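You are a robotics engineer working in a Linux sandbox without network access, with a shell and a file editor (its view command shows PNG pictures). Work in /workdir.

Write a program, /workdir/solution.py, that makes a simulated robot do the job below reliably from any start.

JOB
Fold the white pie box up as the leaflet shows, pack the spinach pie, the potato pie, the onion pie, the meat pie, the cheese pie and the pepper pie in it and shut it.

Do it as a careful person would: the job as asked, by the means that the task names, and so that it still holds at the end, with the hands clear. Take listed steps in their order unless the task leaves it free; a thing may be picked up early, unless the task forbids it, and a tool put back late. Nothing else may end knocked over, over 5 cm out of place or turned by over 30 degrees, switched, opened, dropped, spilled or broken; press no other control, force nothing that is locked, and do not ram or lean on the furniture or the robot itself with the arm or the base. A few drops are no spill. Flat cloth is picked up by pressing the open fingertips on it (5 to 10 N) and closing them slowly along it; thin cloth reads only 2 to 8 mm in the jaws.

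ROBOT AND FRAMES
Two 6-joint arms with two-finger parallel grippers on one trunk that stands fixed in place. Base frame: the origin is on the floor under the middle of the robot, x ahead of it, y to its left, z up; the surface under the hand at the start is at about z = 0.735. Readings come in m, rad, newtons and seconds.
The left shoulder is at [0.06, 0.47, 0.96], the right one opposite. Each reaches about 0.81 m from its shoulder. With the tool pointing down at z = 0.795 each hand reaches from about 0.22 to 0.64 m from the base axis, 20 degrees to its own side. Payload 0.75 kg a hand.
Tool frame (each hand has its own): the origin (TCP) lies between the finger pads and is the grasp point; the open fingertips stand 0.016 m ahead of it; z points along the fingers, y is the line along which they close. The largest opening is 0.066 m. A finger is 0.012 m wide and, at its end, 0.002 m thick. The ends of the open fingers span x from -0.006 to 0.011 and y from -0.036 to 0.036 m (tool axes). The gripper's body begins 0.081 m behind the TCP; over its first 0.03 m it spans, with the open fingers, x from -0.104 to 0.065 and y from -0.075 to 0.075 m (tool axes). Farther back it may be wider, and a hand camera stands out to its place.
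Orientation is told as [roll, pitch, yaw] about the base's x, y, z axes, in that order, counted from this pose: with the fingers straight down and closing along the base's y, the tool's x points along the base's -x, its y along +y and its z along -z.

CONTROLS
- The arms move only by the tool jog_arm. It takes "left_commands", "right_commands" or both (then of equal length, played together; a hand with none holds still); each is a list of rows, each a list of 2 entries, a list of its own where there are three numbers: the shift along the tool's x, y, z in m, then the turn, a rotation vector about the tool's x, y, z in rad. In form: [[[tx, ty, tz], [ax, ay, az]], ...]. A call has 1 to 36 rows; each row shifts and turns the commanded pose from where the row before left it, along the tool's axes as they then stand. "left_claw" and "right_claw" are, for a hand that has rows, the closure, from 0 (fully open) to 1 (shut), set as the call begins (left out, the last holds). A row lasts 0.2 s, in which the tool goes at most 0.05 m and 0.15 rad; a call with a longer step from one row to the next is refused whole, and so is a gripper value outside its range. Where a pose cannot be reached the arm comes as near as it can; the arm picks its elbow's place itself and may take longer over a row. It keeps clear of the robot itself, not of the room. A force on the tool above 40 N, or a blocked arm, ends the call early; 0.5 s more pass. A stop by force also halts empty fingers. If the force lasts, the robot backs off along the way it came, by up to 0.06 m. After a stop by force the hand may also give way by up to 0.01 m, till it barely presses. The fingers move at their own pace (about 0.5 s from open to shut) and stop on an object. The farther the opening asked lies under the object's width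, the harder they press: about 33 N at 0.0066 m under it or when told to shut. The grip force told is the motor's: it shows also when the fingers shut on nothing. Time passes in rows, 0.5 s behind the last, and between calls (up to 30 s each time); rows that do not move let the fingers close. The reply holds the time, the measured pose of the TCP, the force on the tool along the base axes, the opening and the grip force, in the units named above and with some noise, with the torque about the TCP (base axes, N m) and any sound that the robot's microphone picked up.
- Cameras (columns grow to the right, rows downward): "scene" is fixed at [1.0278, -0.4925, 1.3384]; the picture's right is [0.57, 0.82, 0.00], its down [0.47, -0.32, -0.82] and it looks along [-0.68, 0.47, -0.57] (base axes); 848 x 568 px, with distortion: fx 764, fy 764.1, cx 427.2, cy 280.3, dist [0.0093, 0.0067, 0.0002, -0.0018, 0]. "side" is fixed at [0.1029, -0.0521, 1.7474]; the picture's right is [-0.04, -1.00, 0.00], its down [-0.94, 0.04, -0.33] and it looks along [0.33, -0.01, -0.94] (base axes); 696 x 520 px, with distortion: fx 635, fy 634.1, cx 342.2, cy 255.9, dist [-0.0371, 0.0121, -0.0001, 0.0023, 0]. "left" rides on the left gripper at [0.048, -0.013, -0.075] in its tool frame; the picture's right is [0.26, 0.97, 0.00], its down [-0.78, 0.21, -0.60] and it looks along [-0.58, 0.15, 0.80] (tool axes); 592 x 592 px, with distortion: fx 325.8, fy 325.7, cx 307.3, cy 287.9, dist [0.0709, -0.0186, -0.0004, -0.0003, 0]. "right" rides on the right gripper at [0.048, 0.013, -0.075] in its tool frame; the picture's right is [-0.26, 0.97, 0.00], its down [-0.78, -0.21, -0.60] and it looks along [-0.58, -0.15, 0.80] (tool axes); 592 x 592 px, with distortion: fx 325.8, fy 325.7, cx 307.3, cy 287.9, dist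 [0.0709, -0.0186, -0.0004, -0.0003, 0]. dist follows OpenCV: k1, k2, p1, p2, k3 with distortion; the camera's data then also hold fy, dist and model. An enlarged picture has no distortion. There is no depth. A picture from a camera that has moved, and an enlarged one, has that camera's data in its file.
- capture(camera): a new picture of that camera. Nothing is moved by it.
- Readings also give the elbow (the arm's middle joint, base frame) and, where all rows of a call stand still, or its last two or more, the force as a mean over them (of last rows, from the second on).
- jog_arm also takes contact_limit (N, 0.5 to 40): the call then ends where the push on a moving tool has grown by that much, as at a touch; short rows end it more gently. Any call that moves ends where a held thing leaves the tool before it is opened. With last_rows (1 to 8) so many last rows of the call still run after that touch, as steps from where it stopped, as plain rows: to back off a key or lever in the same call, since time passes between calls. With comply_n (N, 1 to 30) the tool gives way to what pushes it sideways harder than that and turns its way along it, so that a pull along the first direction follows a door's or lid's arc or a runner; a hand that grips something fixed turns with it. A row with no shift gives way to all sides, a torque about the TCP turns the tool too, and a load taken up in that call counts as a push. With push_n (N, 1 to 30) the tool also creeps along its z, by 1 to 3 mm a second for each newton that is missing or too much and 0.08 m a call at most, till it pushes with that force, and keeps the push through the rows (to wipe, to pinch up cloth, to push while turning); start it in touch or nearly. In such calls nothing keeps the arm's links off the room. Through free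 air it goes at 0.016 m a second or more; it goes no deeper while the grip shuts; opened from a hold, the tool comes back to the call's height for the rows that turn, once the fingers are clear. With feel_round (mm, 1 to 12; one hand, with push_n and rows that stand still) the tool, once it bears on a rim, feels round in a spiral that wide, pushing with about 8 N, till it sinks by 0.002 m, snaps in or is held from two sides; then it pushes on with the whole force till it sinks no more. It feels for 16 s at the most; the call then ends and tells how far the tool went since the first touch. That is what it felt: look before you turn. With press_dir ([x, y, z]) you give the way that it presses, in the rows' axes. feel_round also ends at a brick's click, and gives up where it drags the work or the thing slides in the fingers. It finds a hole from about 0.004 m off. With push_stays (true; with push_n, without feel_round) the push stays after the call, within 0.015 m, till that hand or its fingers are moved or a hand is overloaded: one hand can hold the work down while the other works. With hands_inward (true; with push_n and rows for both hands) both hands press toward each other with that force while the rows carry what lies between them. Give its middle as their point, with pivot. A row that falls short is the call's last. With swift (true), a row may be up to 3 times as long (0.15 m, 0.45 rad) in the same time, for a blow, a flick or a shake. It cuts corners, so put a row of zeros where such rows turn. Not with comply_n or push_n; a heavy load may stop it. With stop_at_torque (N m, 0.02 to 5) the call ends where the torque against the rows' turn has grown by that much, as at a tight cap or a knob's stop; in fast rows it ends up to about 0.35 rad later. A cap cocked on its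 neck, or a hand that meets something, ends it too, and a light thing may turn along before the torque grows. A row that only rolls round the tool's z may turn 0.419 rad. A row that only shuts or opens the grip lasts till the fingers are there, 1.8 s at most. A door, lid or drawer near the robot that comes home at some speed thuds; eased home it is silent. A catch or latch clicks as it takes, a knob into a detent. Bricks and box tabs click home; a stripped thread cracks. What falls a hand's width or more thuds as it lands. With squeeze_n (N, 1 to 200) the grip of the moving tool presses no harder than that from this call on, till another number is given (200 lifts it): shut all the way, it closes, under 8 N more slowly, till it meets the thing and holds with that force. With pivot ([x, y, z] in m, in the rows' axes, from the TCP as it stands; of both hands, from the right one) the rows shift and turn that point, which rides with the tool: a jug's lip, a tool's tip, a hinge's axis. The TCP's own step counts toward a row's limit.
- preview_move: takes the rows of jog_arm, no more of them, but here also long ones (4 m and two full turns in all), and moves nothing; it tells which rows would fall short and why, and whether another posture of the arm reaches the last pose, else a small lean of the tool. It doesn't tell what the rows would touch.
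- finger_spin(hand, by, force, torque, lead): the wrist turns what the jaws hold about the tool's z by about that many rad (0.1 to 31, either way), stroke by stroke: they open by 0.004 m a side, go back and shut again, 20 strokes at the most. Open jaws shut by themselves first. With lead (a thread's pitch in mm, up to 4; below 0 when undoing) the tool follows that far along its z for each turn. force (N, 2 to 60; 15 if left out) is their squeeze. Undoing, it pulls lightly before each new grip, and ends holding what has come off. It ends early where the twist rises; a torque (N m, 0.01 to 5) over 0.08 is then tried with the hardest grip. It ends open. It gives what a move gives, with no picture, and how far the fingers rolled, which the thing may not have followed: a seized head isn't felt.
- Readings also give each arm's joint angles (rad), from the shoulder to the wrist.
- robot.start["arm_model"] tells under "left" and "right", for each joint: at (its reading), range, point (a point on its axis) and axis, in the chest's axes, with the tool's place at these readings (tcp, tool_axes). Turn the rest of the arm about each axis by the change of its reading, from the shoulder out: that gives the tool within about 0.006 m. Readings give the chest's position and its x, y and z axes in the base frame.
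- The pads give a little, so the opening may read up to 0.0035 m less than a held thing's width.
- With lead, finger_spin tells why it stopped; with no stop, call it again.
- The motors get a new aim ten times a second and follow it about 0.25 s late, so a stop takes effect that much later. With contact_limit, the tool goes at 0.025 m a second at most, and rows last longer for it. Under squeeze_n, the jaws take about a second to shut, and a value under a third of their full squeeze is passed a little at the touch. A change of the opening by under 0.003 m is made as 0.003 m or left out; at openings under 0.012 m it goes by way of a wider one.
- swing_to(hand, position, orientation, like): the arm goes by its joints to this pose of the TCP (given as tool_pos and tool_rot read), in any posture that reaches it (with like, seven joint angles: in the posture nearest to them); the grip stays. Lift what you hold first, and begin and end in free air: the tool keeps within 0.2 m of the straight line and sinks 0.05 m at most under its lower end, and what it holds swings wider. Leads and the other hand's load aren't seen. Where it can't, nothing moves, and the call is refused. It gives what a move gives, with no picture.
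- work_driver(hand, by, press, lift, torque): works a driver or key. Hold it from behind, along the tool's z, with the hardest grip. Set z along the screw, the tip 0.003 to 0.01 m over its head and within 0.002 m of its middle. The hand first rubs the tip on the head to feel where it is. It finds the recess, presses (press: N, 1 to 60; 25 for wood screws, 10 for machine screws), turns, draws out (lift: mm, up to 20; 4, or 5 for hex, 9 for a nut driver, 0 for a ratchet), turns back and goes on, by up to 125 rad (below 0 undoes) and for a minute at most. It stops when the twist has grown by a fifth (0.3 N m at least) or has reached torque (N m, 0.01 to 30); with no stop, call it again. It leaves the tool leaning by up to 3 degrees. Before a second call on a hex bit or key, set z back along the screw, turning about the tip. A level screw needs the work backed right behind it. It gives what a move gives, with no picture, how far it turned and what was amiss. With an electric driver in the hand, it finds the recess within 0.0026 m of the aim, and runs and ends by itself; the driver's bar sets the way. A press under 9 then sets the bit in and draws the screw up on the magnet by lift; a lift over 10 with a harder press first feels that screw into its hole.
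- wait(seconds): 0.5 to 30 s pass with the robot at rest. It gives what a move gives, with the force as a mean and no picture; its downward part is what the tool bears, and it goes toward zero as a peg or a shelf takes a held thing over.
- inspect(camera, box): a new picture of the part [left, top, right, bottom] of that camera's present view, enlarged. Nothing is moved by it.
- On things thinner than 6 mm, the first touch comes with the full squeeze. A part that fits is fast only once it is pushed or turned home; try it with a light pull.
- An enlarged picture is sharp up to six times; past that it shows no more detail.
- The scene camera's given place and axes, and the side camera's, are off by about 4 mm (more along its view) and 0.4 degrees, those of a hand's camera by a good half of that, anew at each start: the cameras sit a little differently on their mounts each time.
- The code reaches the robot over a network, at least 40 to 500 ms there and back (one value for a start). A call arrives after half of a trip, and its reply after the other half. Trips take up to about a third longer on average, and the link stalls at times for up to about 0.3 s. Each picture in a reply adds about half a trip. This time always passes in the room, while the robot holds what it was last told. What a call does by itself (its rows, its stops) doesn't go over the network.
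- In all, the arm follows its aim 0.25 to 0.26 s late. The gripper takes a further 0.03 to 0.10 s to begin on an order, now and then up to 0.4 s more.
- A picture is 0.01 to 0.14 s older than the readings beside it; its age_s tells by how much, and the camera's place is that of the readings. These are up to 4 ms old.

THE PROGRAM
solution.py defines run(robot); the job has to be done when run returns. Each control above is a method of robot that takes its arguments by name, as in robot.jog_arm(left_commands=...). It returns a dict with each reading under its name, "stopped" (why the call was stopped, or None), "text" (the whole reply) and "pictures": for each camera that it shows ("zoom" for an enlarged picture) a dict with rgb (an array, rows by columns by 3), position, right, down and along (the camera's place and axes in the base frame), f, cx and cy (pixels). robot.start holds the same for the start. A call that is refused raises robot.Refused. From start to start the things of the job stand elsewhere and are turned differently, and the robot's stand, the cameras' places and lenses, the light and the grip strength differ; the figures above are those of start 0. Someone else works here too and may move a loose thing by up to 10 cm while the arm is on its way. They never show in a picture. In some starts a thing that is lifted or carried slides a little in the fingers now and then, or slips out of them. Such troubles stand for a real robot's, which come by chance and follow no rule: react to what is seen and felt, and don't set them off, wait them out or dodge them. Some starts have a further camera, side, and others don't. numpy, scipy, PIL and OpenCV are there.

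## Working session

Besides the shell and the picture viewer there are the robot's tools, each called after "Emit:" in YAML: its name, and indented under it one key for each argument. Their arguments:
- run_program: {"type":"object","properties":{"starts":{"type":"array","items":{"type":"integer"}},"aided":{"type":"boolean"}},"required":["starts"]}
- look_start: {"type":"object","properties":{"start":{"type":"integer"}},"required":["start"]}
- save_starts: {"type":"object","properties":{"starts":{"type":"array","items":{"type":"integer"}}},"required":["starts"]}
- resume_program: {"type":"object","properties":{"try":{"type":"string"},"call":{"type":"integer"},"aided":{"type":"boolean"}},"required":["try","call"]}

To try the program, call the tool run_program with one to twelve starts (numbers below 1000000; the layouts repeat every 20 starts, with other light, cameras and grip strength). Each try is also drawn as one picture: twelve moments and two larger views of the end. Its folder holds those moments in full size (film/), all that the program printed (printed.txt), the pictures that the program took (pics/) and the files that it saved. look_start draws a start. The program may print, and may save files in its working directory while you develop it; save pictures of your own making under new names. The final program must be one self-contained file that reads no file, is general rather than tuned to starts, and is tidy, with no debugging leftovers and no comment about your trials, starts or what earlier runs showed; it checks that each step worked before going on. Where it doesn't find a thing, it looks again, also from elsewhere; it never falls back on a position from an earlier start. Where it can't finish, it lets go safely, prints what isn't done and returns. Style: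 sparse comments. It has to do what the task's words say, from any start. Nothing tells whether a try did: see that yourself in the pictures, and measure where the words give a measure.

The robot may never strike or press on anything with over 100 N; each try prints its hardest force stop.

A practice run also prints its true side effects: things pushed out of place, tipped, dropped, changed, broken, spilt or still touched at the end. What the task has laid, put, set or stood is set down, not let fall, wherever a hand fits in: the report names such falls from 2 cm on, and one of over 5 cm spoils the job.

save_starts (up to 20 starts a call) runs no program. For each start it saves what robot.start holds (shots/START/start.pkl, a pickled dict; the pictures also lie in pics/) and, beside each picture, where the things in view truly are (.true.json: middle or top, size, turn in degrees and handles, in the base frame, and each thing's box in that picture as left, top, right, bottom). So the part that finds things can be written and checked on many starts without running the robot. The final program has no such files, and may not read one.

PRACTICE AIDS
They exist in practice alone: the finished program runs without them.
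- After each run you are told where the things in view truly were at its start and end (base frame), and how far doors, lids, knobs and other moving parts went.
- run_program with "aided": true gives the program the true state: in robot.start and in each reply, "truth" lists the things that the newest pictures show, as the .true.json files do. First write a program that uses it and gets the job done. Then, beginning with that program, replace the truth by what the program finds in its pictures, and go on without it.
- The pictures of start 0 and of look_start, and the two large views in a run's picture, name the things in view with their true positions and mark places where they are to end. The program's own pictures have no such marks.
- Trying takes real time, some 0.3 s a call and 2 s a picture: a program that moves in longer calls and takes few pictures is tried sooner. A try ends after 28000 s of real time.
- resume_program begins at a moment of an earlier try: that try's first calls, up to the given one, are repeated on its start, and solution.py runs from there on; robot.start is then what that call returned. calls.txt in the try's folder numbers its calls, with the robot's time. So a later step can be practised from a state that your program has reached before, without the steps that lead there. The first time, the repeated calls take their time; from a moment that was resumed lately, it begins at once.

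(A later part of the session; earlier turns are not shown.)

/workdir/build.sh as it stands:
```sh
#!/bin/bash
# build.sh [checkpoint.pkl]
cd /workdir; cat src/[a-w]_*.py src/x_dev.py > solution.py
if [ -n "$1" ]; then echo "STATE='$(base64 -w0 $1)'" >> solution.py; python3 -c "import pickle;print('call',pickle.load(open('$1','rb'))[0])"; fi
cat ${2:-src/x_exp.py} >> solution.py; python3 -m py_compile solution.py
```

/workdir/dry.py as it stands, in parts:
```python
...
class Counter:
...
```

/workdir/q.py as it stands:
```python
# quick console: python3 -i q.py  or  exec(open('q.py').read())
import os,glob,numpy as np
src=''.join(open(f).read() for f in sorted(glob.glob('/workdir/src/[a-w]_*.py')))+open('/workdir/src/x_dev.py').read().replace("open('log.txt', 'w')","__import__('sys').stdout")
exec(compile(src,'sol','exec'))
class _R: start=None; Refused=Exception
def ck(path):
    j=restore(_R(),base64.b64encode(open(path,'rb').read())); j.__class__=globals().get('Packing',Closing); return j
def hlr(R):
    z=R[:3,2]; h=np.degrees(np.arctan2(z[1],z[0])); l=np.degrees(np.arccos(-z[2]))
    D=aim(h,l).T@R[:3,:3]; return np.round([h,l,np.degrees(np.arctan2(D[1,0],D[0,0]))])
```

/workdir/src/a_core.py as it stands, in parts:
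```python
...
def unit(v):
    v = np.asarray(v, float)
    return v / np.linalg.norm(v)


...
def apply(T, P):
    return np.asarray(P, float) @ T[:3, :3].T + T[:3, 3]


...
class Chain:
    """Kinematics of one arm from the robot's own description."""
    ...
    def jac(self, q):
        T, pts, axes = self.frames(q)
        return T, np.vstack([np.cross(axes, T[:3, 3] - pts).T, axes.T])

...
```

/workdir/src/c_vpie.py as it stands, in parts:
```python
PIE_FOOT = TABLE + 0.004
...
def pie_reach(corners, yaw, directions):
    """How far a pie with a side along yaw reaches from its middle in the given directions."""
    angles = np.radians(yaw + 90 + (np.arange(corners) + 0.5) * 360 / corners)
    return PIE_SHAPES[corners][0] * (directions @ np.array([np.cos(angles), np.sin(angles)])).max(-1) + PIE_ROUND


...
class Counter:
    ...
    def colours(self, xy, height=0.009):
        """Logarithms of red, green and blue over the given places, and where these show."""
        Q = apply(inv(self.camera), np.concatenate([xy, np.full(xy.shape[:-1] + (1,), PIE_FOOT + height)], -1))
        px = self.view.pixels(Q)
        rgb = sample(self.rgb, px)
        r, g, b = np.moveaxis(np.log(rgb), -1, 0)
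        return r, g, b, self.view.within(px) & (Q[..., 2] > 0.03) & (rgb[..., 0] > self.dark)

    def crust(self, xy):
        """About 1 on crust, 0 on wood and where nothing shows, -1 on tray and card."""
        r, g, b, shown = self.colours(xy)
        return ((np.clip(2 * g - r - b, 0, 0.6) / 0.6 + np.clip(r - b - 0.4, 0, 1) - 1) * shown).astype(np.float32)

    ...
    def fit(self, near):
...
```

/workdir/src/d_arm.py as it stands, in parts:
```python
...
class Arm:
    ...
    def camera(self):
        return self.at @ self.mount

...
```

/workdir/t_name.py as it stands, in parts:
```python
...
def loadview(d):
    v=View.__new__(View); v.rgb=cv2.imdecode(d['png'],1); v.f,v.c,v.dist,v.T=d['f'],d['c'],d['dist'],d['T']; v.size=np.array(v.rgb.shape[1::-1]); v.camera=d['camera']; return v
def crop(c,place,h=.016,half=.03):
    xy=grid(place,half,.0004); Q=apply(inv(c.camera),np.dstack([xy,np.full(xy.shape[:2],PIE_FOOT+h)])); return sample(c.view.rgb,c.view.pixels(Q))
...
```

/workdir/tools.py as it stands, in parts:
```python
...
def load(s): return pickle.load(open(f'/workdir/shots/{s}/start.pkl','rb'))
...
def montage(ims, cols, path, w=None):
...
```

Emit:
resume_program:
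  try: "086_start50"
  call: 3

```text
start 50: the program ran to its end; ended at 4 s after 0 calls; force stops 0; side effects: none; picture: runs/087_start50/film.png
truly, at the start (base frame, m): white pie box middle [0.447, 0.036, 0.736], turned 16.0 degrees; spinach pie middle [0.331, -0.232, 0.75], turned -100.0 degrees; white pie box inside top [0.447, 0.038, 0.738], turned 16.0 degrees; potato pie middle [0.411, -0.239, 0.75], turned -91.0 degrees; onion pie middle [0.491, -0.245, 0.75], turned -82.0 degrees; meat pie middle [0.329, -0.312, 0.75], turned -100.0 degrees; cheese pie middle [0.408, -0.319, 0.75], turned -91.0 degrees; pepper pie middle [0.488, -0.325, 0.75], turned -82.0 degrees; bowl grommet middle [0.337, -0.45, 0.755], turned -90.0 degrees; baking tray middle [0.411, -0.279, 0.739], turned -94.0 degrees; pierced wind cover middle [0.432, -0.455, 0.77], turned -90.0 degrees; brass shaft sleeve middle [0.332, -0.53, 0.775], turned -90.0 degrees; white pie box left side middle [0.339, 0.004, 0.736], turned to 0.0 degrees (shut 90.0, open 0.0); white pie box left front ear middle [0.373, -0.111, 0.736], turned to -0.0 degrees (shut 90.0, open 0.0); clay pipe bowl middle [0.412, -0.555, 0.772], turned -90.0 degrees; white pie box left back ear middle [0.306, 0.117, 0.736], turned to 0.0 degrees (shut 90.0, open 0.0)
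truly, at the end (base frame, m): white pie box middle [0.447, 0.036, 0.736], turned 16.0 degrees; spinach pie middle [0.331, -0.232, 0.75], turned -100.0 degrees; white pie box inside top [0.447, 0.038, 0.738], turned 16.0 degrees; potato pie middle [0.411, -0.239, 0.75], turned -91.0 degrees; onion pie middle [0.491, -0.245, 0.75], turned -82.0 degrees; meat pie middle [0.329, -0.312, 0.75], turned -100.0 degrees; cheese pie middle [0.408, -0.319, 0.75], turned -91.0 degrees; pepper pie middle [0.488, -0.325, 0.75], turned -82.0 degrees; baking tray middle [0.411, -0.279, 0.739], turned -94.0 degrees; bowl grommet middle [0.337, -0.45, 0.755], turned -90.0 degrees; pierced wind cover middle [0.432, -0.455, 0.77], turned -90.0 degrees; white pie box left side middle [0.339, 0.004, 0.736], turned to 0.0 degrees (shut 90.0, open 0.0); clay pipe bowl middle [0.412, -0.555, 0.772], turned -90.0 degrees; white pie box left front ear middle [0.373, -0.111, 0.736], turned to -0.0 degrees (shut 90.0, open 0.0); white pie box left back ear middle [0.306, 0.117, 0.736], turned to 0.0 degrees (shut 90.0, open 0.0); white pie box inner wall middle [0.495, -0.125, 0.736], turned to 0.0 degrees (shut 90.0, open 0.0)
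truly, parts that move: white pie box left side turns from 90 (shut) to 0 (open) degrees: 0 at the start, 0 to 0 on the way, 0 at the end; white pie box left front ear turns from 90 (shut) to 0 (open) degrees: -0 at the start, -0 to -0 on the way, -0 at the end; white pie box left back ear turns from 90 (shut) to 0 (open) degrees: 0 at the start, 0 to 0 on the way, 0 at the end; white pie box inner wall turns from 90 (shut) to 0 (open) degrees: 0 at the start, 0 to 0 on the way, 0 at the end
EXC
```

Emit:
run_program:
  starts: [50]
  aided: true

```text
start 50: the program ran to its end; ended at 22 s after 16 calls; force stops 14, the hardest at 40 N; side effects: none; picture: runs/088_start50/film.png
truly, at the start (base frame, m): white pie box middle [0.447, 0.036, 0.736], turned 16.0 degrees; spinach pie middle [0.331, -0.232, 0.75], turned -100.0 degrees; white pie box inside top [0.447, 0.038, 0.738], turned 16.0 degrees; potato pie middle [0.411, -0.239, 0.75], turned -91.0 degrees; onion pie middle [0.491, -0.245, 0.75], turned -82.0 degrees; meat pie middle [0.329, -0.312, 0.75], turned -100.0 degrees; cheese pie middle [0.408, -0.319, 0.75], turned -91.0 degrees; pepper pie middle [0.488, -0.325, 0.75], turned -82.0 degrees; bowl grommet middle [0.337, -0.45, 0.755], turned -90.0 degrees; baking tray middle [0.411, -0.279, 0.739], turned -94.0 degrees; pierced wind cover middle [0.432, -0.455, 0.77], turned -90.0 degrees; brass shaft sleeve middle [0.332, -0.53, 0.775], turned -90.0 degrees; white pie box left side middle [0.339, 0.004, 0.736], turned to 0.0 degrees (shut 90.0, open 0.0); white pie box left front ear middle [0.373, -0.111, 0.736], turned to -0.0 degrees (shut 90.0, open 0.0); clay pipe bowl middle [0.412, -0.555, 0.772], turned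 -90.0 degrees; white pie box left back ear middle [0.306, 0.117, 0.736], turned to 0.0 degrees (shut 90.0, open 0.0)
truly, at the end (base frame, m): white pie box middle [0.447, 0.036, 0.736], turned 16.0 degrees; spinach pie middle [0.331, -0.232, 0.75], turned -100.0 degrees; white pie box inside top [0.447, 0.038, 0.738], turned 16.0 degrees; potato pie middle [0.411, -0.239, 0.75], turned -91.0 degrees; onion pie middle [0.491, -0.245, 0.75], turned -82.0 degrees; meat pie middle [0.329, -0.312, 0.75], turned -100.0 degrees; cheese pie middle [0.408, -0.319, 0.75], turned -91.0 degrees; pepper pie middle [0.488, -0.325, 0.75], turned -82.0 degrees; white pie box left side middle [0.339, 0.004, 0.736], turned to 0.0 degrees (shut 90.0, open 0.0); white pie box left back ear middle [0.306, 0.117, 0.736], turned to 0.0 degrees (shut 90.0, open 0.0); white pie box back wall middle [0.414, 0.15, 0.736], turned to -0.0 degrees (shut 90.0, open 0.0); bowl grommet middle [0.337, -0.45, 0.755], turned -90.0 degrees; white pie box left front ear middle [0.373, -0.111, 0.736], turned to -0.0 degrees (shut 90.0, open 0.0); baking tray middle [0.411, -0.279, 0.739], turned -94.0 degrees; white pie box front wall middle [0.481, -0.077, 0.736], turned to -0.0 degrees (shut 90.0, open 0.0); pierced wind cover middle [0.432, -0.455, 0.77], turned -90.0 degrees
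truly, parts that move: white pie box left side turns from 90 (shut) to 0 (open) degrees: 0 at the start, 0 to 0 on the way, 0 at the end; white pie box left front ear turns from 90 (shut) to 0 (open) degrees: -0 at the start, -0 to -0 on the way, -0 at the end; white pie box left back ear turns from 90 (shut) to 0 (open) degrees: 0 at the start, 0 to 0 on the way, 0 at the end; white pie box back wall turns from 90 (shut) to 0 (open) degrees: -0 at the start, -0 to -0 on the way, -0 at the end; white pie box front wall turns from 90 (shut) to 0 (open) degrees: -0 at the start, -0 to -0 on the way, -0 at the end
DONE
```

```bash
cd /workdir && grep -v '^STOPPED\|^a hand' runs/088_start50/log.txt | cut -c1-230 | head -50
```

```text
start q [1.13 0.9  0.   0.19 0.   2.07 1.12] cmd [1.12 0.93 0.13 0.   2.1  1.12] F [0.6, -0.2, -2.4] M [0.21, 0.09, -0.02] p [0.29, -0.0115, 1.0375] el [0.177, 0.2238, 1.1] None
[[-3.05  3.05]
 [-1.82  1.22]
 [ 0.03  3.11]
 [-3.05  3.05]
 [-1.83  2.2 ]
 [-3.05  3.05]]
goal [ 0.99  0.37  1.33 -0.06  1.37  0.74]
0 q [ 1.12  0.88  0.    0.19 -0.01  2.07  1.1 ] cmd [ 1.11  0.86  0.21 -0.    2.05  1.1 ] F [-0.5, -0.1, -0.5] M [0.05, 0.09, 0.0] p [0.2939, -0.0089, 1.0482] el [0.1781, 0.2269, 1.1039] None
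1 q [1.11 0.9  0.   0.13 0.   2.08 1.07] cmd [ 1.1   0.82  0.31 -0.    1.98  1.07] F [1.0, -2.7, 3.5] M [-0.15, -0.01, 0.01] p [0.2992, -0.0093, 1.0581] el [0.181, 0.2269, 1.101] None
2 q [ 1.1   0.92  0.    0.14 -0.01  2.1   1.05] cmd [ 1.1   0.94  0.11 -0.01  2.11  1.05] F [1.5, -3.3, 1.5] M [-0.04, -0.06, 0.01] p [0.3029, -0.0046, 1.0397] el [0.1848, 0.2249, 1.0941] stopped in row 1 (left hand): the force on
3 q [ 1.09  0.94  0.    0.14 -0.01  2.11  1.03] cmd [ 1.09  0.95  0.11 -0.01  2.13  1.03] F [4.6, -8.7, 5.4] M [-0.18, -0.12, 0.0] p [0.3074, -0.0006, 1.0315] el [0.188, 0.224, 1.089] stopped in row 1 (left hand): the force on the
4 q [ 1.08  0.95  0.    0.14 -0.02  2.12  1.01] cmd [ 1.08  0.96  0.11 -0.02  2.14  1.01] F [1.6, -4.0, 4.2] M [0.13, 0.01, -0.01] p [0.3131, 0.0032, 1.0271] el [0.191, 0.2249, 1.0869] stopped in row 1 (left hand): the force on th
5 q [ 1.07  0.95  0.    0.14 -0.02  2.12  0.98] cmd [ 1.07  0.96  0.12 -0.02  2.13  0.98] F [2.7, -5.7, 4.9] M [-0.08, -0.03, -0.04] p [0.318, 0.0052, 1.0239] el [0.194, 0.225, 1.0861] stopped in row 2 (left hand): the force on th
6 q [ 1.06  0.96  0.    0.14 -0.02  2.13  0.96] cmd [ 1.06  0.98  0.11 -0.02  2.15  0.96] F [7.1, -12.2, 9.0] M [-0.22, -0.12, 0.0] p [0.3221, 0.0095, 1.0185] el [0.1971, 0.225, 1.082] stopped in row 2 (left hand): the force on th
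7 q [ 1.05  0.98  0.    0.14 -0.03  2.14  0.93] cmd [ 1.05  1.    0.11 -0.03  2.15  0.93] F [6.7, -12.1, 8.2] M [0.09, 0.03, 0.02] p [0.3266, 0.0128, 1.0099] el [0.2, 0.2249, 1.0781] stopped in row 2 (left hand): the force on the 
8 q [ 1.04  0.98  0.    0.14 -0.03  2.13  0.91] cmd [ 1.04  0.99  0.12 -0.03  2.14  0.91] F [4.1, -6.8, 3.9] M [-0.07, -0.07, 0.03] p [0.3313, 0.0132, 1.0089] el [0.2021, 0.226, 1.0782] stopped in row 2 (left hand): the force on t
9 q [ 1.04  0.99  0.    0.14 -0.04  2.13  0.89] cmd [ 1.04  1.01  0.11 -0.04  2.15  0.89] F [-1.2, 1.4, -0.1] M [0.2, 0.07, 0.0] p [0.3351, 0.0168, 1.0018] el [0.2038, 0.2259, 1.074] stopped in row 2 (left hand): the force on the 
10 q [ 1.03  1.    0.    0.14 -0.04  2.14  0.87] cmd [ 1.03  1.01  0.13 -0.04  2.15  0.87] F [-0.6, -0.5, 0.4] M [0.19, 0.06, 0.0] p [0.337, 0.0196, 0.9975] el [0.206, 0.2261, 1.071] stopped in row 2 (left hand): the force on the 
11 q [ 1.02  1.01  0.    0.14 -0.04  2.15  0.86] cmd [ 1.02  1.02  0.13 -0.04  2.16  0.86] F [0.0, 0.0, -0.4] M [0.2, 0.06, 0.01] p [0.3406, 0.0236, 0.9913] el [0.209, 0.2259, 1.0678] stopped in row 2 (left hand): the force on the
12 q [ 1.02  1.02  0.    0.14 -0.04  2.16  0.83] cmd [ 1.02  1.03  0.12 -0.05  2.17  0.83] F [6.1, -9.7, 6.9] M [-0.19, -0.18, 0.01] p [0.343, 0.0271, 0.9881] el [0.211, 0.226, 1.0651] stopped in row 3 (left hand): the force on th
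13 q [ 1.01  1.03  0.    0.14 -0.05  2.17  0.81] cmd [ 1.01  1.05  0.12 -0.05  2.18  0.82] F [2.0, -4.9, 2.1] M [-0.22, -0.09, -0.05] p [0.3463, 0.0298, 0.9815] el [0.2139, 0.2259, 1.0621] stopped in row 3 (left hand): the force o
14 q [ 1.    1.05  0.    0.14 -0.06  2.18  0.8 ] cmd [ 1.    1.06  0.13 -0.06  2.19  0.79] F [1.1, -2.6, 1.5] M [-0.01, -0.09, -0.04] p [0.3494, 0.034, 0.9752] el [0.2161, 0.226, 1.0581] stopped in row 3 (left hand): the force on 
15 q [ 0.99  1.06  0.    0.14 -0.06  2.21  0.78] cmd [ 0.99  1.06  0.15 -0.06  2.2   0.77] F [4.4, -6.4, 4.0] M [0.12, 0.04, -0.02] p [0.3504, 0.0416, 0.9708] el [0.2191, 0.226, 1.0551] stopped in row 3 (left hand): the force on t
t: 22.0
left_tool_pos: [0.3504, 0.0416, 0.9708]
left_tool_rot: [0.229, 0.152, -0.173]
left_ft_force: [4.4, -6.4, 4.0]
left_wrist_torque: [0.12, 0.04, -0.02]
left_opening: 0.0659
left_grip_force: 0.1
left_joint angles: [0.993, 1.061, 0.0, 0.141, -0.058, 2.21, 0.775]
left_elbow: [0.2191, 0.226, 1.0551]
right_tool_pos: [0.2955, -0.3408, 0.9846]
right_tool_rot: [-0.002, 0.005, 0.0]
right_ft_force: [-0.2, 0.3, -0.5]
right_wrist_torque: [-0.06, 0.0, -0.03]
right_opening: 0.0659
right_grip_force: 0.1
right_joint angles: [0.501, -0.258, 0.0, 2.101, 0.0, 1.304, 0.499]
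right_elbow: [0.0429, -0.4791, 1.2651]
left joints allow a turn about the tool's z of: [3.84, -2.269]
chest position: [-0.0, -0.0002, 0.9601]
chest axes: [[1.0, 0.0, 0.0], [0.0, 1.0, 0.0], [0.0, 0.0, 1.0]]
stops so far: 14, the hardest at 40 N
stopped in row 3 (left hand): the force on the tool passed its limit at 40 N (the readings are from after the stop); the commanded pose is now the measured one
```

```bash
cd /workdir; python3 - <<'E'
import pickle,numpy as np
exec(open('src/a_core.py').read())
d=pickle.load(open('shots/10/start.pkl','rb'))
c=Chain(d['arm_model']['left'],np.array(d['chest position']))
for e in np.arange(0,0.6,0.05):
    T,J=c.jac(np.array([1.1,.9,e,0,2,1.1])); print(round(e,2), np.linalg.det(J).round(5))
E
sed -n 1,54p src/a_core.py
```

```text
0.0 -0.00823
0.05 -0.00626
0.1 -0.00419
0.15 -0.00204
0.2 0.00019
0.25 0.00246
0.3 0.00478
0.35 0.00713
0.4 0.00949
0.45 0.01185
0.5 0.01418
0.55 0.01649
import re
from collections import namedtuple
from contextlib import suppress
from copy import copy
from itertools import product

import numpy as np
import cv2
from scipy.optimize import least_squares
from scipy.spatial.transform import Rotation as Rot

DOWN = np.diag([-1.0, 1.0, -1.0])
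TIP = 0.016
EX, EY, EZ = np.eye(3)
COMPASS = np.array([[np.cos(a), np.sin(a)] for a in np.radians(np.arange(0, 360, 7.5))])


def rotv(v):
    return cv2.Rodrigues(np.asarray(v, float))[0]


def logr(R):
    return Rot.from_matrix(R).as_rotvec()


def unit(v):
    v = np.asarray(v, float)
    return v / np.linalg.norm(v)


def pose(p, R=np.eye(3)):
    T = np.eye(4)
    T[:3, :3], T[:3, 3] = R, p
    return T


def inv(T):
    return pose(-T[:3, :3].T @ T[:3, 3], T[:3, :3].T)


def apply(T, P):
    return np.asarray(P, float) @ T[:3, :3].T + T[:3, 3]


def turn_about(point, axis, angle):
    R = rotv(np.asarray(axis, float) * angle)
    return pose(point - R @ point, R)


def up(T, height):
    return pose(EZ * height) @ T


def back(T, distance):
```

```bash
cd /workdir && cat /tmp/sub.py; cat t_name.py | head -40; grep -n '^pies\|TROUBLE' runs/086_start67/log.txt | head -24 | cut -c1-260
```

```text
def sub(f,a,b):
    f='/workdir/src/'+f if '/' not in f else f
    s=open(f).read(); assert s.count(a)==1,(f,a,s.count(a)); open(f,'w').write(s.replace(a,b))
exec(open('/workdir/q.py').read())
from tools import montage
def loadview(d):
    v=View.__new__(View); v.rgb=cv2.imdecode(d['png'],1); v.f,v.c,v.dist,v.T=d['f'],d['c'],d['dist'],d['T']; v.size=np.array(v.rgb.shape[1::-1]); v.camera=d['camera']; return v
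def crop(c,place,h=.016,half=.03):
    xy=grid(place,half,.0004); Q=apply(inv(c.camera),np.dstack([xy,np.full(xy.shape[:2],PIE_FOOT+h)])); return sample(c.view.rgb,c.view.pixels(Q))
if __name__=='__main__':
    ims=[]
    for run in sorted(glob.glob('runs/085*')):
        f=[f for f in sorted(glob.glob(run+'/pie_*')) if pickle.load(open(f,'rb'))['tag']=='loose'][0]
        r=pickle.load(open(f,'rb')); v=loadview(r['view']); c=Counter(v,v.camera)
        for name in PIES:
            p=c.fit(np.array(r['true'][name]['centre'][:2])); im=crop(c,p.place).copy(); cv2.putText(im,p.name[:3]+'%.2f'%p.score,(2,12),0,.45,(0,0,255),1); cv2.rectangle(im,(68,68),(82,82),(0,0,255)); ims.append(im)
    montage(ims,6,'pics/m0.png')
86:pies 386 in box
87:pies 394 loose spi(0.77 481,-208 e1,-2) pot(0.75 561,-208 e1,-2) mea(0.71 481,-289 e-3,-3) pot(0.67 466,-407 e-18,-121 IS meat) che(0.65 562,-289 e-2,-3) pep(0.62 641,-289 e-3,-3) oni(0.54 640,-209 e0,-2)
88:pies 397 close 85 8 spi(0.67 482,-208 e2,-2)
89:pies 399 close 85 8 spi(0.66 481,-208 e1,-2)
94:pies 419 in box spi(0.67 -31,56 e2,-2)
95:pies 429 loose pot(0.77 561,-208 e1,-2) pot(0.71 468,-408 e-16,-122 IS meat) mea(0.70 481,-289 e-3,-3) oni(0.69 643,-289 e-1,-3 IS pepper) che(0.64 562,-289 e-2,-3) oni(0.54 641,-209 e1,-2) pot(0.50 327,-133 e-33,-181 IS spinach)
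96:pies 432 close 90 26 pot(0.76 561,-210 e1,-4)
97:pies 434 close 90 26 pot(0.79 561,-209 e1,-3)
102:pies 454 in box spi(0.66 -31,56 e1,-1) pot(0.63 40,58 e1,-1)
103:pies 464 loose pot(0.71 468,-408 e-16,-122 IS meat) mea(0.70 481,-289 e-3,-3) oni(0.65 642,-289 e-2,-3 IS pepper) che(0.63 562,-289 e-2,-3) oni(0.56 640,-209 e0,-2)
104:pies 467 close 25 8 mea(0.43 476,-399 e-8,-113)
105:TROUBLE a pie has moved
107:pies 474 in box spi(0.68 -32,55 e1,-3) pot(0.64 40,57 e2,-3)
108:pies 484 loose pot(0.71 468,-408 e-16,-122 IS meat) mea(0.71 481,-289 e-3,-3) oni(0.67 643,-289 e-1,-3 IS pepper) che(0.65 561,-289 e-3,-3) oni(0.55 640,-209 e0,-2)
109:pies 487 close 30 8 mea(0.42 476,-399 e-8,-113)
110:TROUBLE a pie has moved
112:pies 494 in box spi(0.67 -32,55 e0,-3) pot(0.63 40,57 e1,-3)
113:pies 504 loose mea(0.71 481,-289 e-3,-3) pot(0.70 468,-408 e-16,-122 IS meat) oni(0.67 643,-289 e-1,-3 IS pepper) che(0.65 562,-289 e-2,-3) oni(0.54 640,-209 e0,-2)
114:pies 507 close 25 8 mea(0.43 476,-399 e-8,-113)
115:TROUBLE a pie has moved
117:pies 514 in box spi(0.68 -32,55 e0,-3) pot(0.63 40,57 e2,-3)
118:pies 524 loose pot(0.71 468,-409 e-16,-123 IS meat) mea(0.71 481,-288 e-3,-2) oni(0.67 643,-289 e-1,-3 IS pepper) che(0.65 562,-289 e-2,-3) oni(0.54 640,-209 e0,-2)
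119:pies 527 close 25 8 mea(0.42 476,-399 e-8,-113)
120:TROUBLE a pie has moved
```

```bash
cd /workdir && python3 - <<'E'
import pickle,cv2,numpy as np
ims=[]
for f in ['0394_0','0394_1','0394_2','0464_0','0464_1','0464_2']:
    d=pickle.load(open(f'runs/086_start67/pie_{f}.pkl','rb'))
    im=cv2.imdecode(d['view']['png'],1)[...,::-1]
    im=np.ascontiguousarray(im); cv2.putText(im,f,(5,20),0,.7,(0,255,0),2)
    ims.append(im)
cv2.imwrite('/tmp/m.png',np.vstack([np.hstack(ims[:3]),np.hstack(ims[3:])]))
E
```

```text
(no output)
```

View /tmp/m.png

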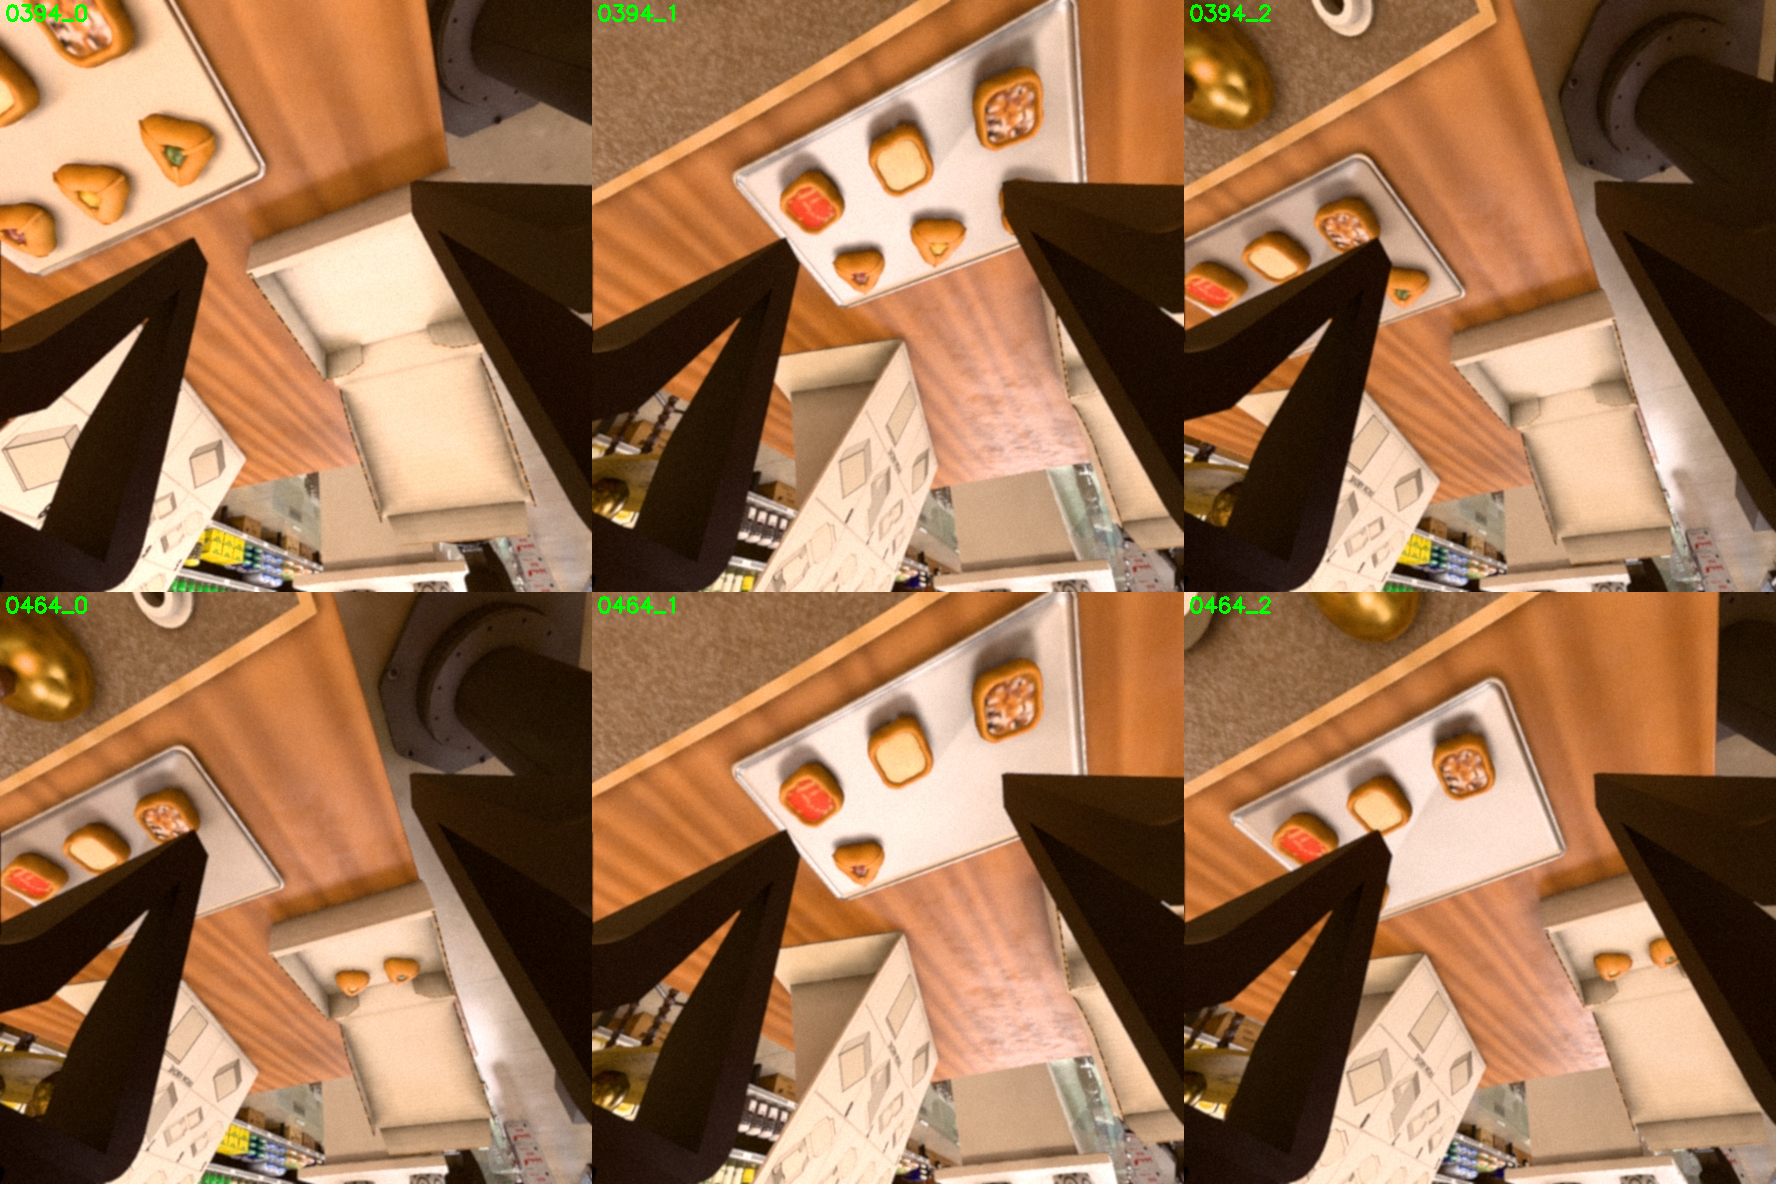

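```bash
cd /workdir && ./build.sh && cat > t_fp.py <<'E'
exec(open('/workdir/t_name.py').read().split("if __name__")[0])
import sys
rows=[]
for run in sorted(glob.glob('runs/08[56]*')):
    fs=sorted(glob.glob(run+'/pie_*'))
    if '67' in run: fs=fs[:22]
    for f in fs:
        r=pickle.load(open(f,'rb'))
        v=loadview(r['view']); c=Counter(v,v.camera)
        tag=r['tag'].split()[0]
        if tag=='loose':
            centre=apply(v.camera,unit([0,-0.36,1])*0.28)[:2]; pies=c.pies(centre,.2,.3)
        elif tag=='in':
            pies=c.pies(np.array([r['state']['x'],r['state']['y']]),.11,.25)
        else:
            z=v.camera[:3,2]; 
            if not r['true']: continue
            n=min(r['true'],key=lambda k:np.linalg.norm(r['true'][k]['centre'][:2]-v.camera[:2,3]-np.array([0,.04])))
            pies=[c.fit(np.array(r['true'][n]['centre'][:2]))]
        for p in pies:
            d={k:np.linalg.norm(t['centre'][:2]-p.place) for k,t in r['true'].items()}
            k=min(d,key=d.get) if d else None
            true=k if k and d[k]<.015 else None
            slant=(p.place-c.camera[:2,3])/(c.camera[2,3]-PIE_FOOT)
            ang=np.radians(np.arange(0,360,10)); D=np.c_[np.cos(ang),np.sin(ang)]
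            rad=pie_reach(p.corners,p.yaw,D)
            ring=lambda o:(p.place+D*(rad+o)[:,None])[None]
            ri,gi,bi,si=c.colours(ring(-.005)); ro,go,bo,so=c.colours(ring(.008))
            rows.append(dict(f=f,tag=tag,true=true,name=p.name,score=p.score,place=p.place,slant=np.linalg.norm(slant),si=si.mean(),so=so.mean(),ci=c.crust(ring(-.005)).mean(),co=c.crust(ring(.008)).mean(),var=np.std(ri),im=crop(c,p.place,.009,.04)))
pickle.dump(rows,open('/tmp/fp.pkl','wb'))
E
time OMP_NUM_THREADS=1 python3 t_fp.py && python3 - <<'E'
import pickle,numpy as np
np.set_printoptions(precision=2,suppress=True,linewidth=200)
R=pickle.load(open('/tmp/fp.pkl','rb'))
for tag in ('loose','in','close'):
  for t in (1,0):
    S=[r for r in R if r['tag']==tag and bool(r['true'])==t]
    print(tag,t,len(S),'misnamed',sum(r['true']!=r['name'] for r in S) if t else '')
    if S:
      for k in ('score','slant','si','so','ci','co','var'): print('   ',k,np.percentile([r[k] for r in S],[0,2,10,50,90,98,100]))
E
```

```text
loose 1 399 misnamed 15
    score [0.36 0.48 0.61 0.79 0.88 0.93 0.99]
    slant [0.08 0.2  0.29 0.49 0.78 0.94 1.15]
    si [0.31 0.56 0.94 1.   1.   1.   1.  ]
    so [0.36 0.52 0.75 1.   1.   1.   1.  ]
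    ci [0.15 0.26 0.37 0.6  0.88 0.99 1.  ]
    co [-1.   -1.   -1.   -0.96 -0.67 -0.42 -0.32]
    var [0.06 0.09 0.11 0.17 0.25 0.53 0.77]
loose 0 296 misnamed 
    score [0.3  0.3  0.31 0.39 0.49 0.69 0.84]
    slant [0.07 0.13 0.17 0.78 1.1  1.26 1.36]
    si [0.39 0.47 0.62 1.   1.   1.   1.  ]
    so [0.31 0.39 0.53 0.75 1.   1.   1.  ]
    ci [0.2  0.32 0.37 0.54 0.9  0.97 1.  ]
    co [-1.   -0.44 -0.27 -0.12  0.17  0.28  0.39]
    var [0.03 0.05 0.06 0.15 0.22 0.57 0.72]
in 1 237 misnamed 0
    score [0.59 0.64 0.73 0.84 0.9  0.93 0.94]
    slant [0.36 0.37 0.46 0.63 0.8  0.81 0.83]
    si [1. 1. 1. 1. 1. 1. 1.]
    so [0.86 0.89 0.94 1.   1.   1.   1.  ]
    ci [0.32 0.35 0.39 0.86 0.97 0.99 1.  ]
    co [-0.98 -0.96 -0.91 -0.8  -0.65 -0.5  -0.4 ]
    var [0.05 0.09 0.12 0.17 0.23 0.28 0.34]
in 0 40 misnamed 
    score [0.27 0.28 0.3  0.43 0.49 0.52 0.52]
    slant [0.13 0.13 0.14 0.24 0.48 0.49 0.49]
    si [0.72 0.79 0.86 1.   1.   1.   1.  ]
    so [0.64 0.66 0.67 0.89 1.   1.   1.  ]
    ci [0.17 0.22 0.27 0.34 0.62 0.66 0.66]
    co [-0.35 -0.32 -0.29 -0.13  0.06  0.09  0.09]
    var [0.17 0.2  0.21 0.24 0.27 0.28 0.29]
close 1 133 misnamed 20
    score [0.   0.17 0.32 0.9  0.97 0.99 1.  ]
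    slant [0.11 0.18 0.26 0.44 0.53 0.64 0.91]
    si [0.   0.   0.17 1.   1.   1.   1.  ]
    so [0.   0.32 0.36 1.   1.   1.   1.  ]
    ci [-0.1   0.    0.17  0.55  0.96  1.    1.  ]
    co [-1.   -1.   -0.99 -0.94 -0.33 -0.2   0.  ]
    var [0.07 0.08 0.12 0.16 0.25 0.28 0.29]
close 0 5 misnamed 
    score [0.   0.01 0.01 0.04 0.11 0.13 0.13]
    slant [0.08 0.08 0.09 0.17 0.3  0.36 0.38]
    si [0. 0. 0. 0. 0. 0. 0.]
    so [0.14 0.14 0.14 0.17 0.22 0.22 0.22]
    ci [0. 0. 0. 0. 0. 0. 0.]
    co [-0.2  -0.2  -0.18 -0.15 -0.11 -0.1  -0.1 ]
    var [0.05 0.05 0.05 0.08 0.16 0.18 0.19]
real	3m49.161s
user	3m48.391s
sys	0m0.599s
```

```bash
cd /workdir && python3 - <<'E'
import pickle,numpy as np,cv2
from tools import montage
R=pickle.load(open('/tmp/fp.pkl','rb'))
F=sorted([r for r in R if r['tag']!='close' and not r['true']],key=lambda r:-r['score'])
seen=[];ims=[]
def add(r):
    im=np.ascontiguousarray(r['im']).astype(np.uint8)
    cv2.putText(im,'%s %.2f co%.2f'%(r['f'][14:16]+r['tag'][0],r['score'],r['co']),(2,12),0,.42,(0,0,255),1)
    cv2.putText(im,'si%.2f so%.2f s%.1f'%(r['si'],r['so'],r['slant']),(2,195),0,.42,(0,0,255),1)
    cv2.putText(im,'%s %.0f,%.0f'%(r['name'][:3],*(r['place']*1000)),(2,26),0,.42,(0,0,255),1); ims.append(im)
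for r in F:
    key=(r['f'][:16],tuple((r['place']*30).round()))
    if key in seen: continue
    seen.append(key); add(r)
    if len(ims)==24: break
for r in [r for r in R if r['tag']=='loose' and r['true'] and r['true']!=r['name']][:16]: add(r)
montage(ims,8,'/tmp/m.png')
E
```

```text
(no output)
```

View /tmp/m.png

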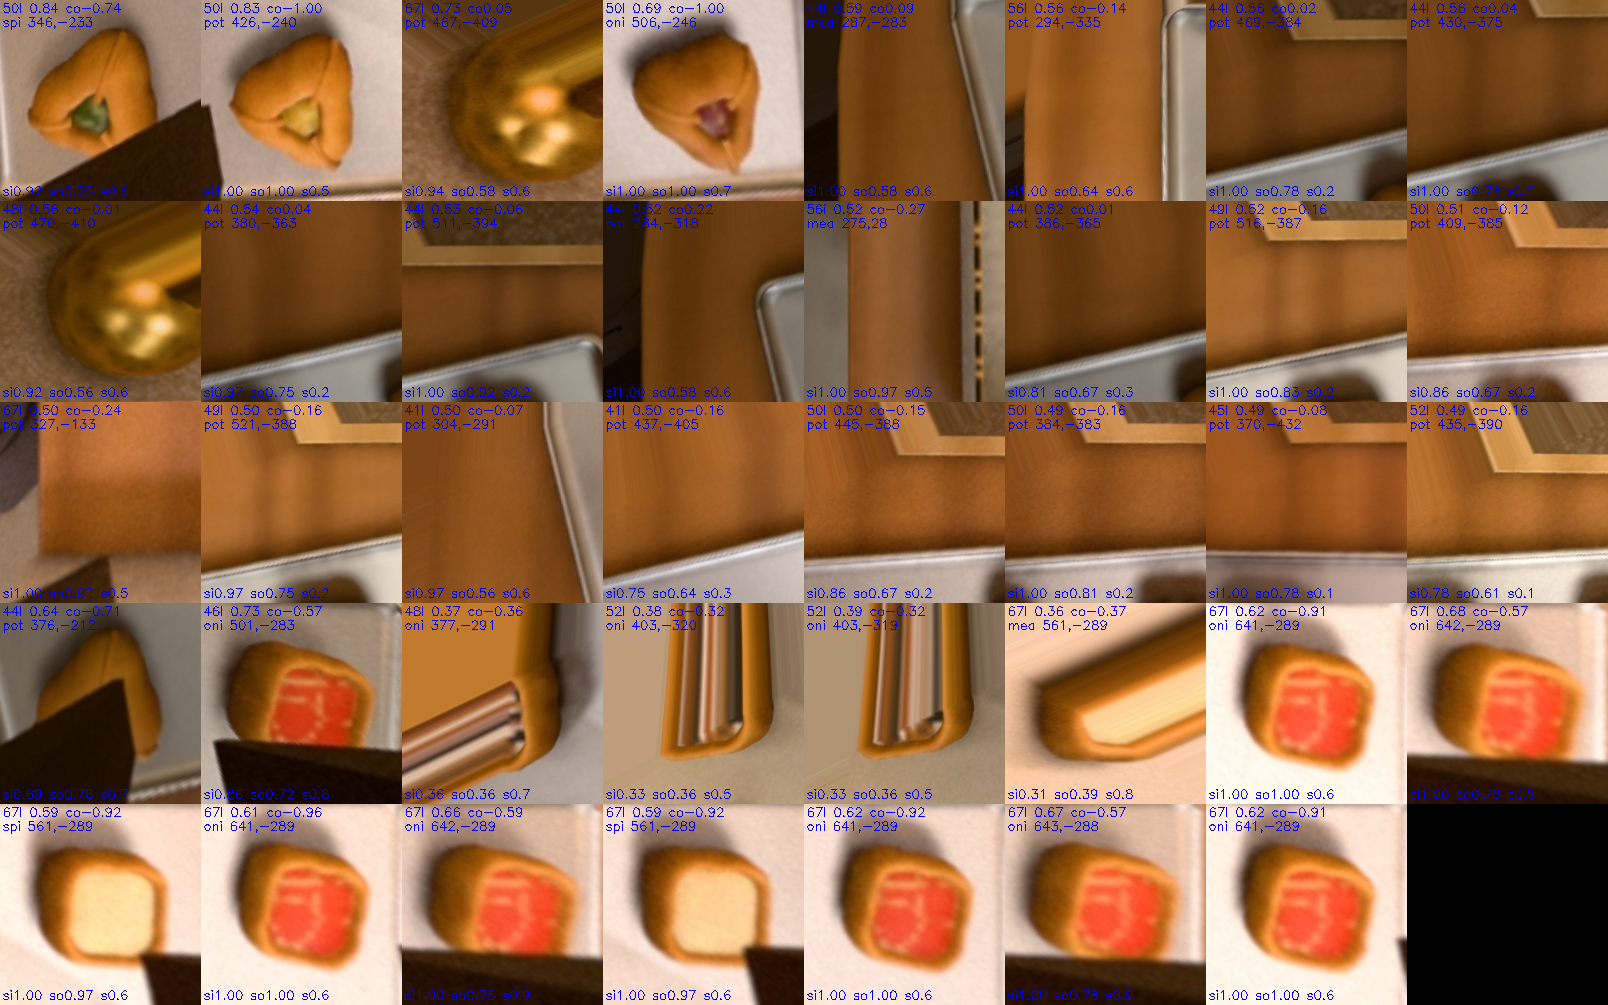

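```bash
cd /workdir && grep -n '^pies.*loose\|TROUBLE' runs/086_start51/log.txt | cut -c1-240; python3 - <<'E'
import json,glob
for s in range(20):
    d=json.load(open(glob.glob(f'shots/{s}/pics/*scene.true.json')[0]))
    d=d if isinstance(d,list) else d['things']
    for t in d:
        if t['name']=='baking tray': print(s,t['centre'],t.get('size'),t.get('yaw'),end=' | ')
E
```

```text
60:TROUBLE the card slipped out of the right hand
91:pies 403 loose spi(0.89 455,-251 e-2,-2) pep(0.82 615,-325 e-8,-1) mea(0.82 455,-330 e-8,-1) pot(0.81 534,-248 e-3,-1) che(0.81 537,-327 e-6,-0) oni(0.76 613,-246 e-4,-1)
99:pies 432 loose mea(0.82 456,-330 e-7,-1) pot(0.78 534,-249 e-3,-2) che(0.76 537,-327 e-6,-0) pep(0.73 617,-325 e-6,-1) oni(0.73 613,-247 e-4,-2)
101:TROUBLE a pie has moved
104:pies 450 loose pot(0.83 549,-276 e-3,-2) che(0.82 537,-327 e-6,-0) mea(0.82 455,-331 e-8,-2) pep(0.81 615,-326 e-8,-2) oni(0.77 614,-246 e-3,-1)
112:pies 487 loose mea(0.83 457,-331 e-6,-2) pep(0.81 615,-325 e-8,-1) che(0.81 537,-327 e-6,-0) oni(0.78 613,-246 e-4,-1)
120:pies 517 loose mea(0.79 457,-330 e-6,-1) che(0.73 537,-328 e-6,-1) pep(0.72 616,-326 e-7,-2)
128:pies 544 loose che(0.79 537,-328 e-6,-1) pep(0.76 617,-325 e-6,-1)
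136:pies 572 loose pep(0.78 617,-325 e-6,-1)
0 [0.476, -0.272, 0.739] [0.17, 0.26, 0.008] -86.0 | 2 [0.459, -0.281, 0.739] [0.17, 0.26, 0.008] -94.0 | 4 [0.444, -0.267, 0.739] [0.17, 0.26, 0.008] -103.0 | 10 [0.411, -0.279, 0.739] [0.17, 0.26, 0.008] -94.0 | 13 [0.488, -0.274, 0.739] [0.17, 0.26, 0.008] -93.0 | 14 [0.406, -0.249, 0.739] [0.17, 0.26, 0.008] -91.0 | 
```

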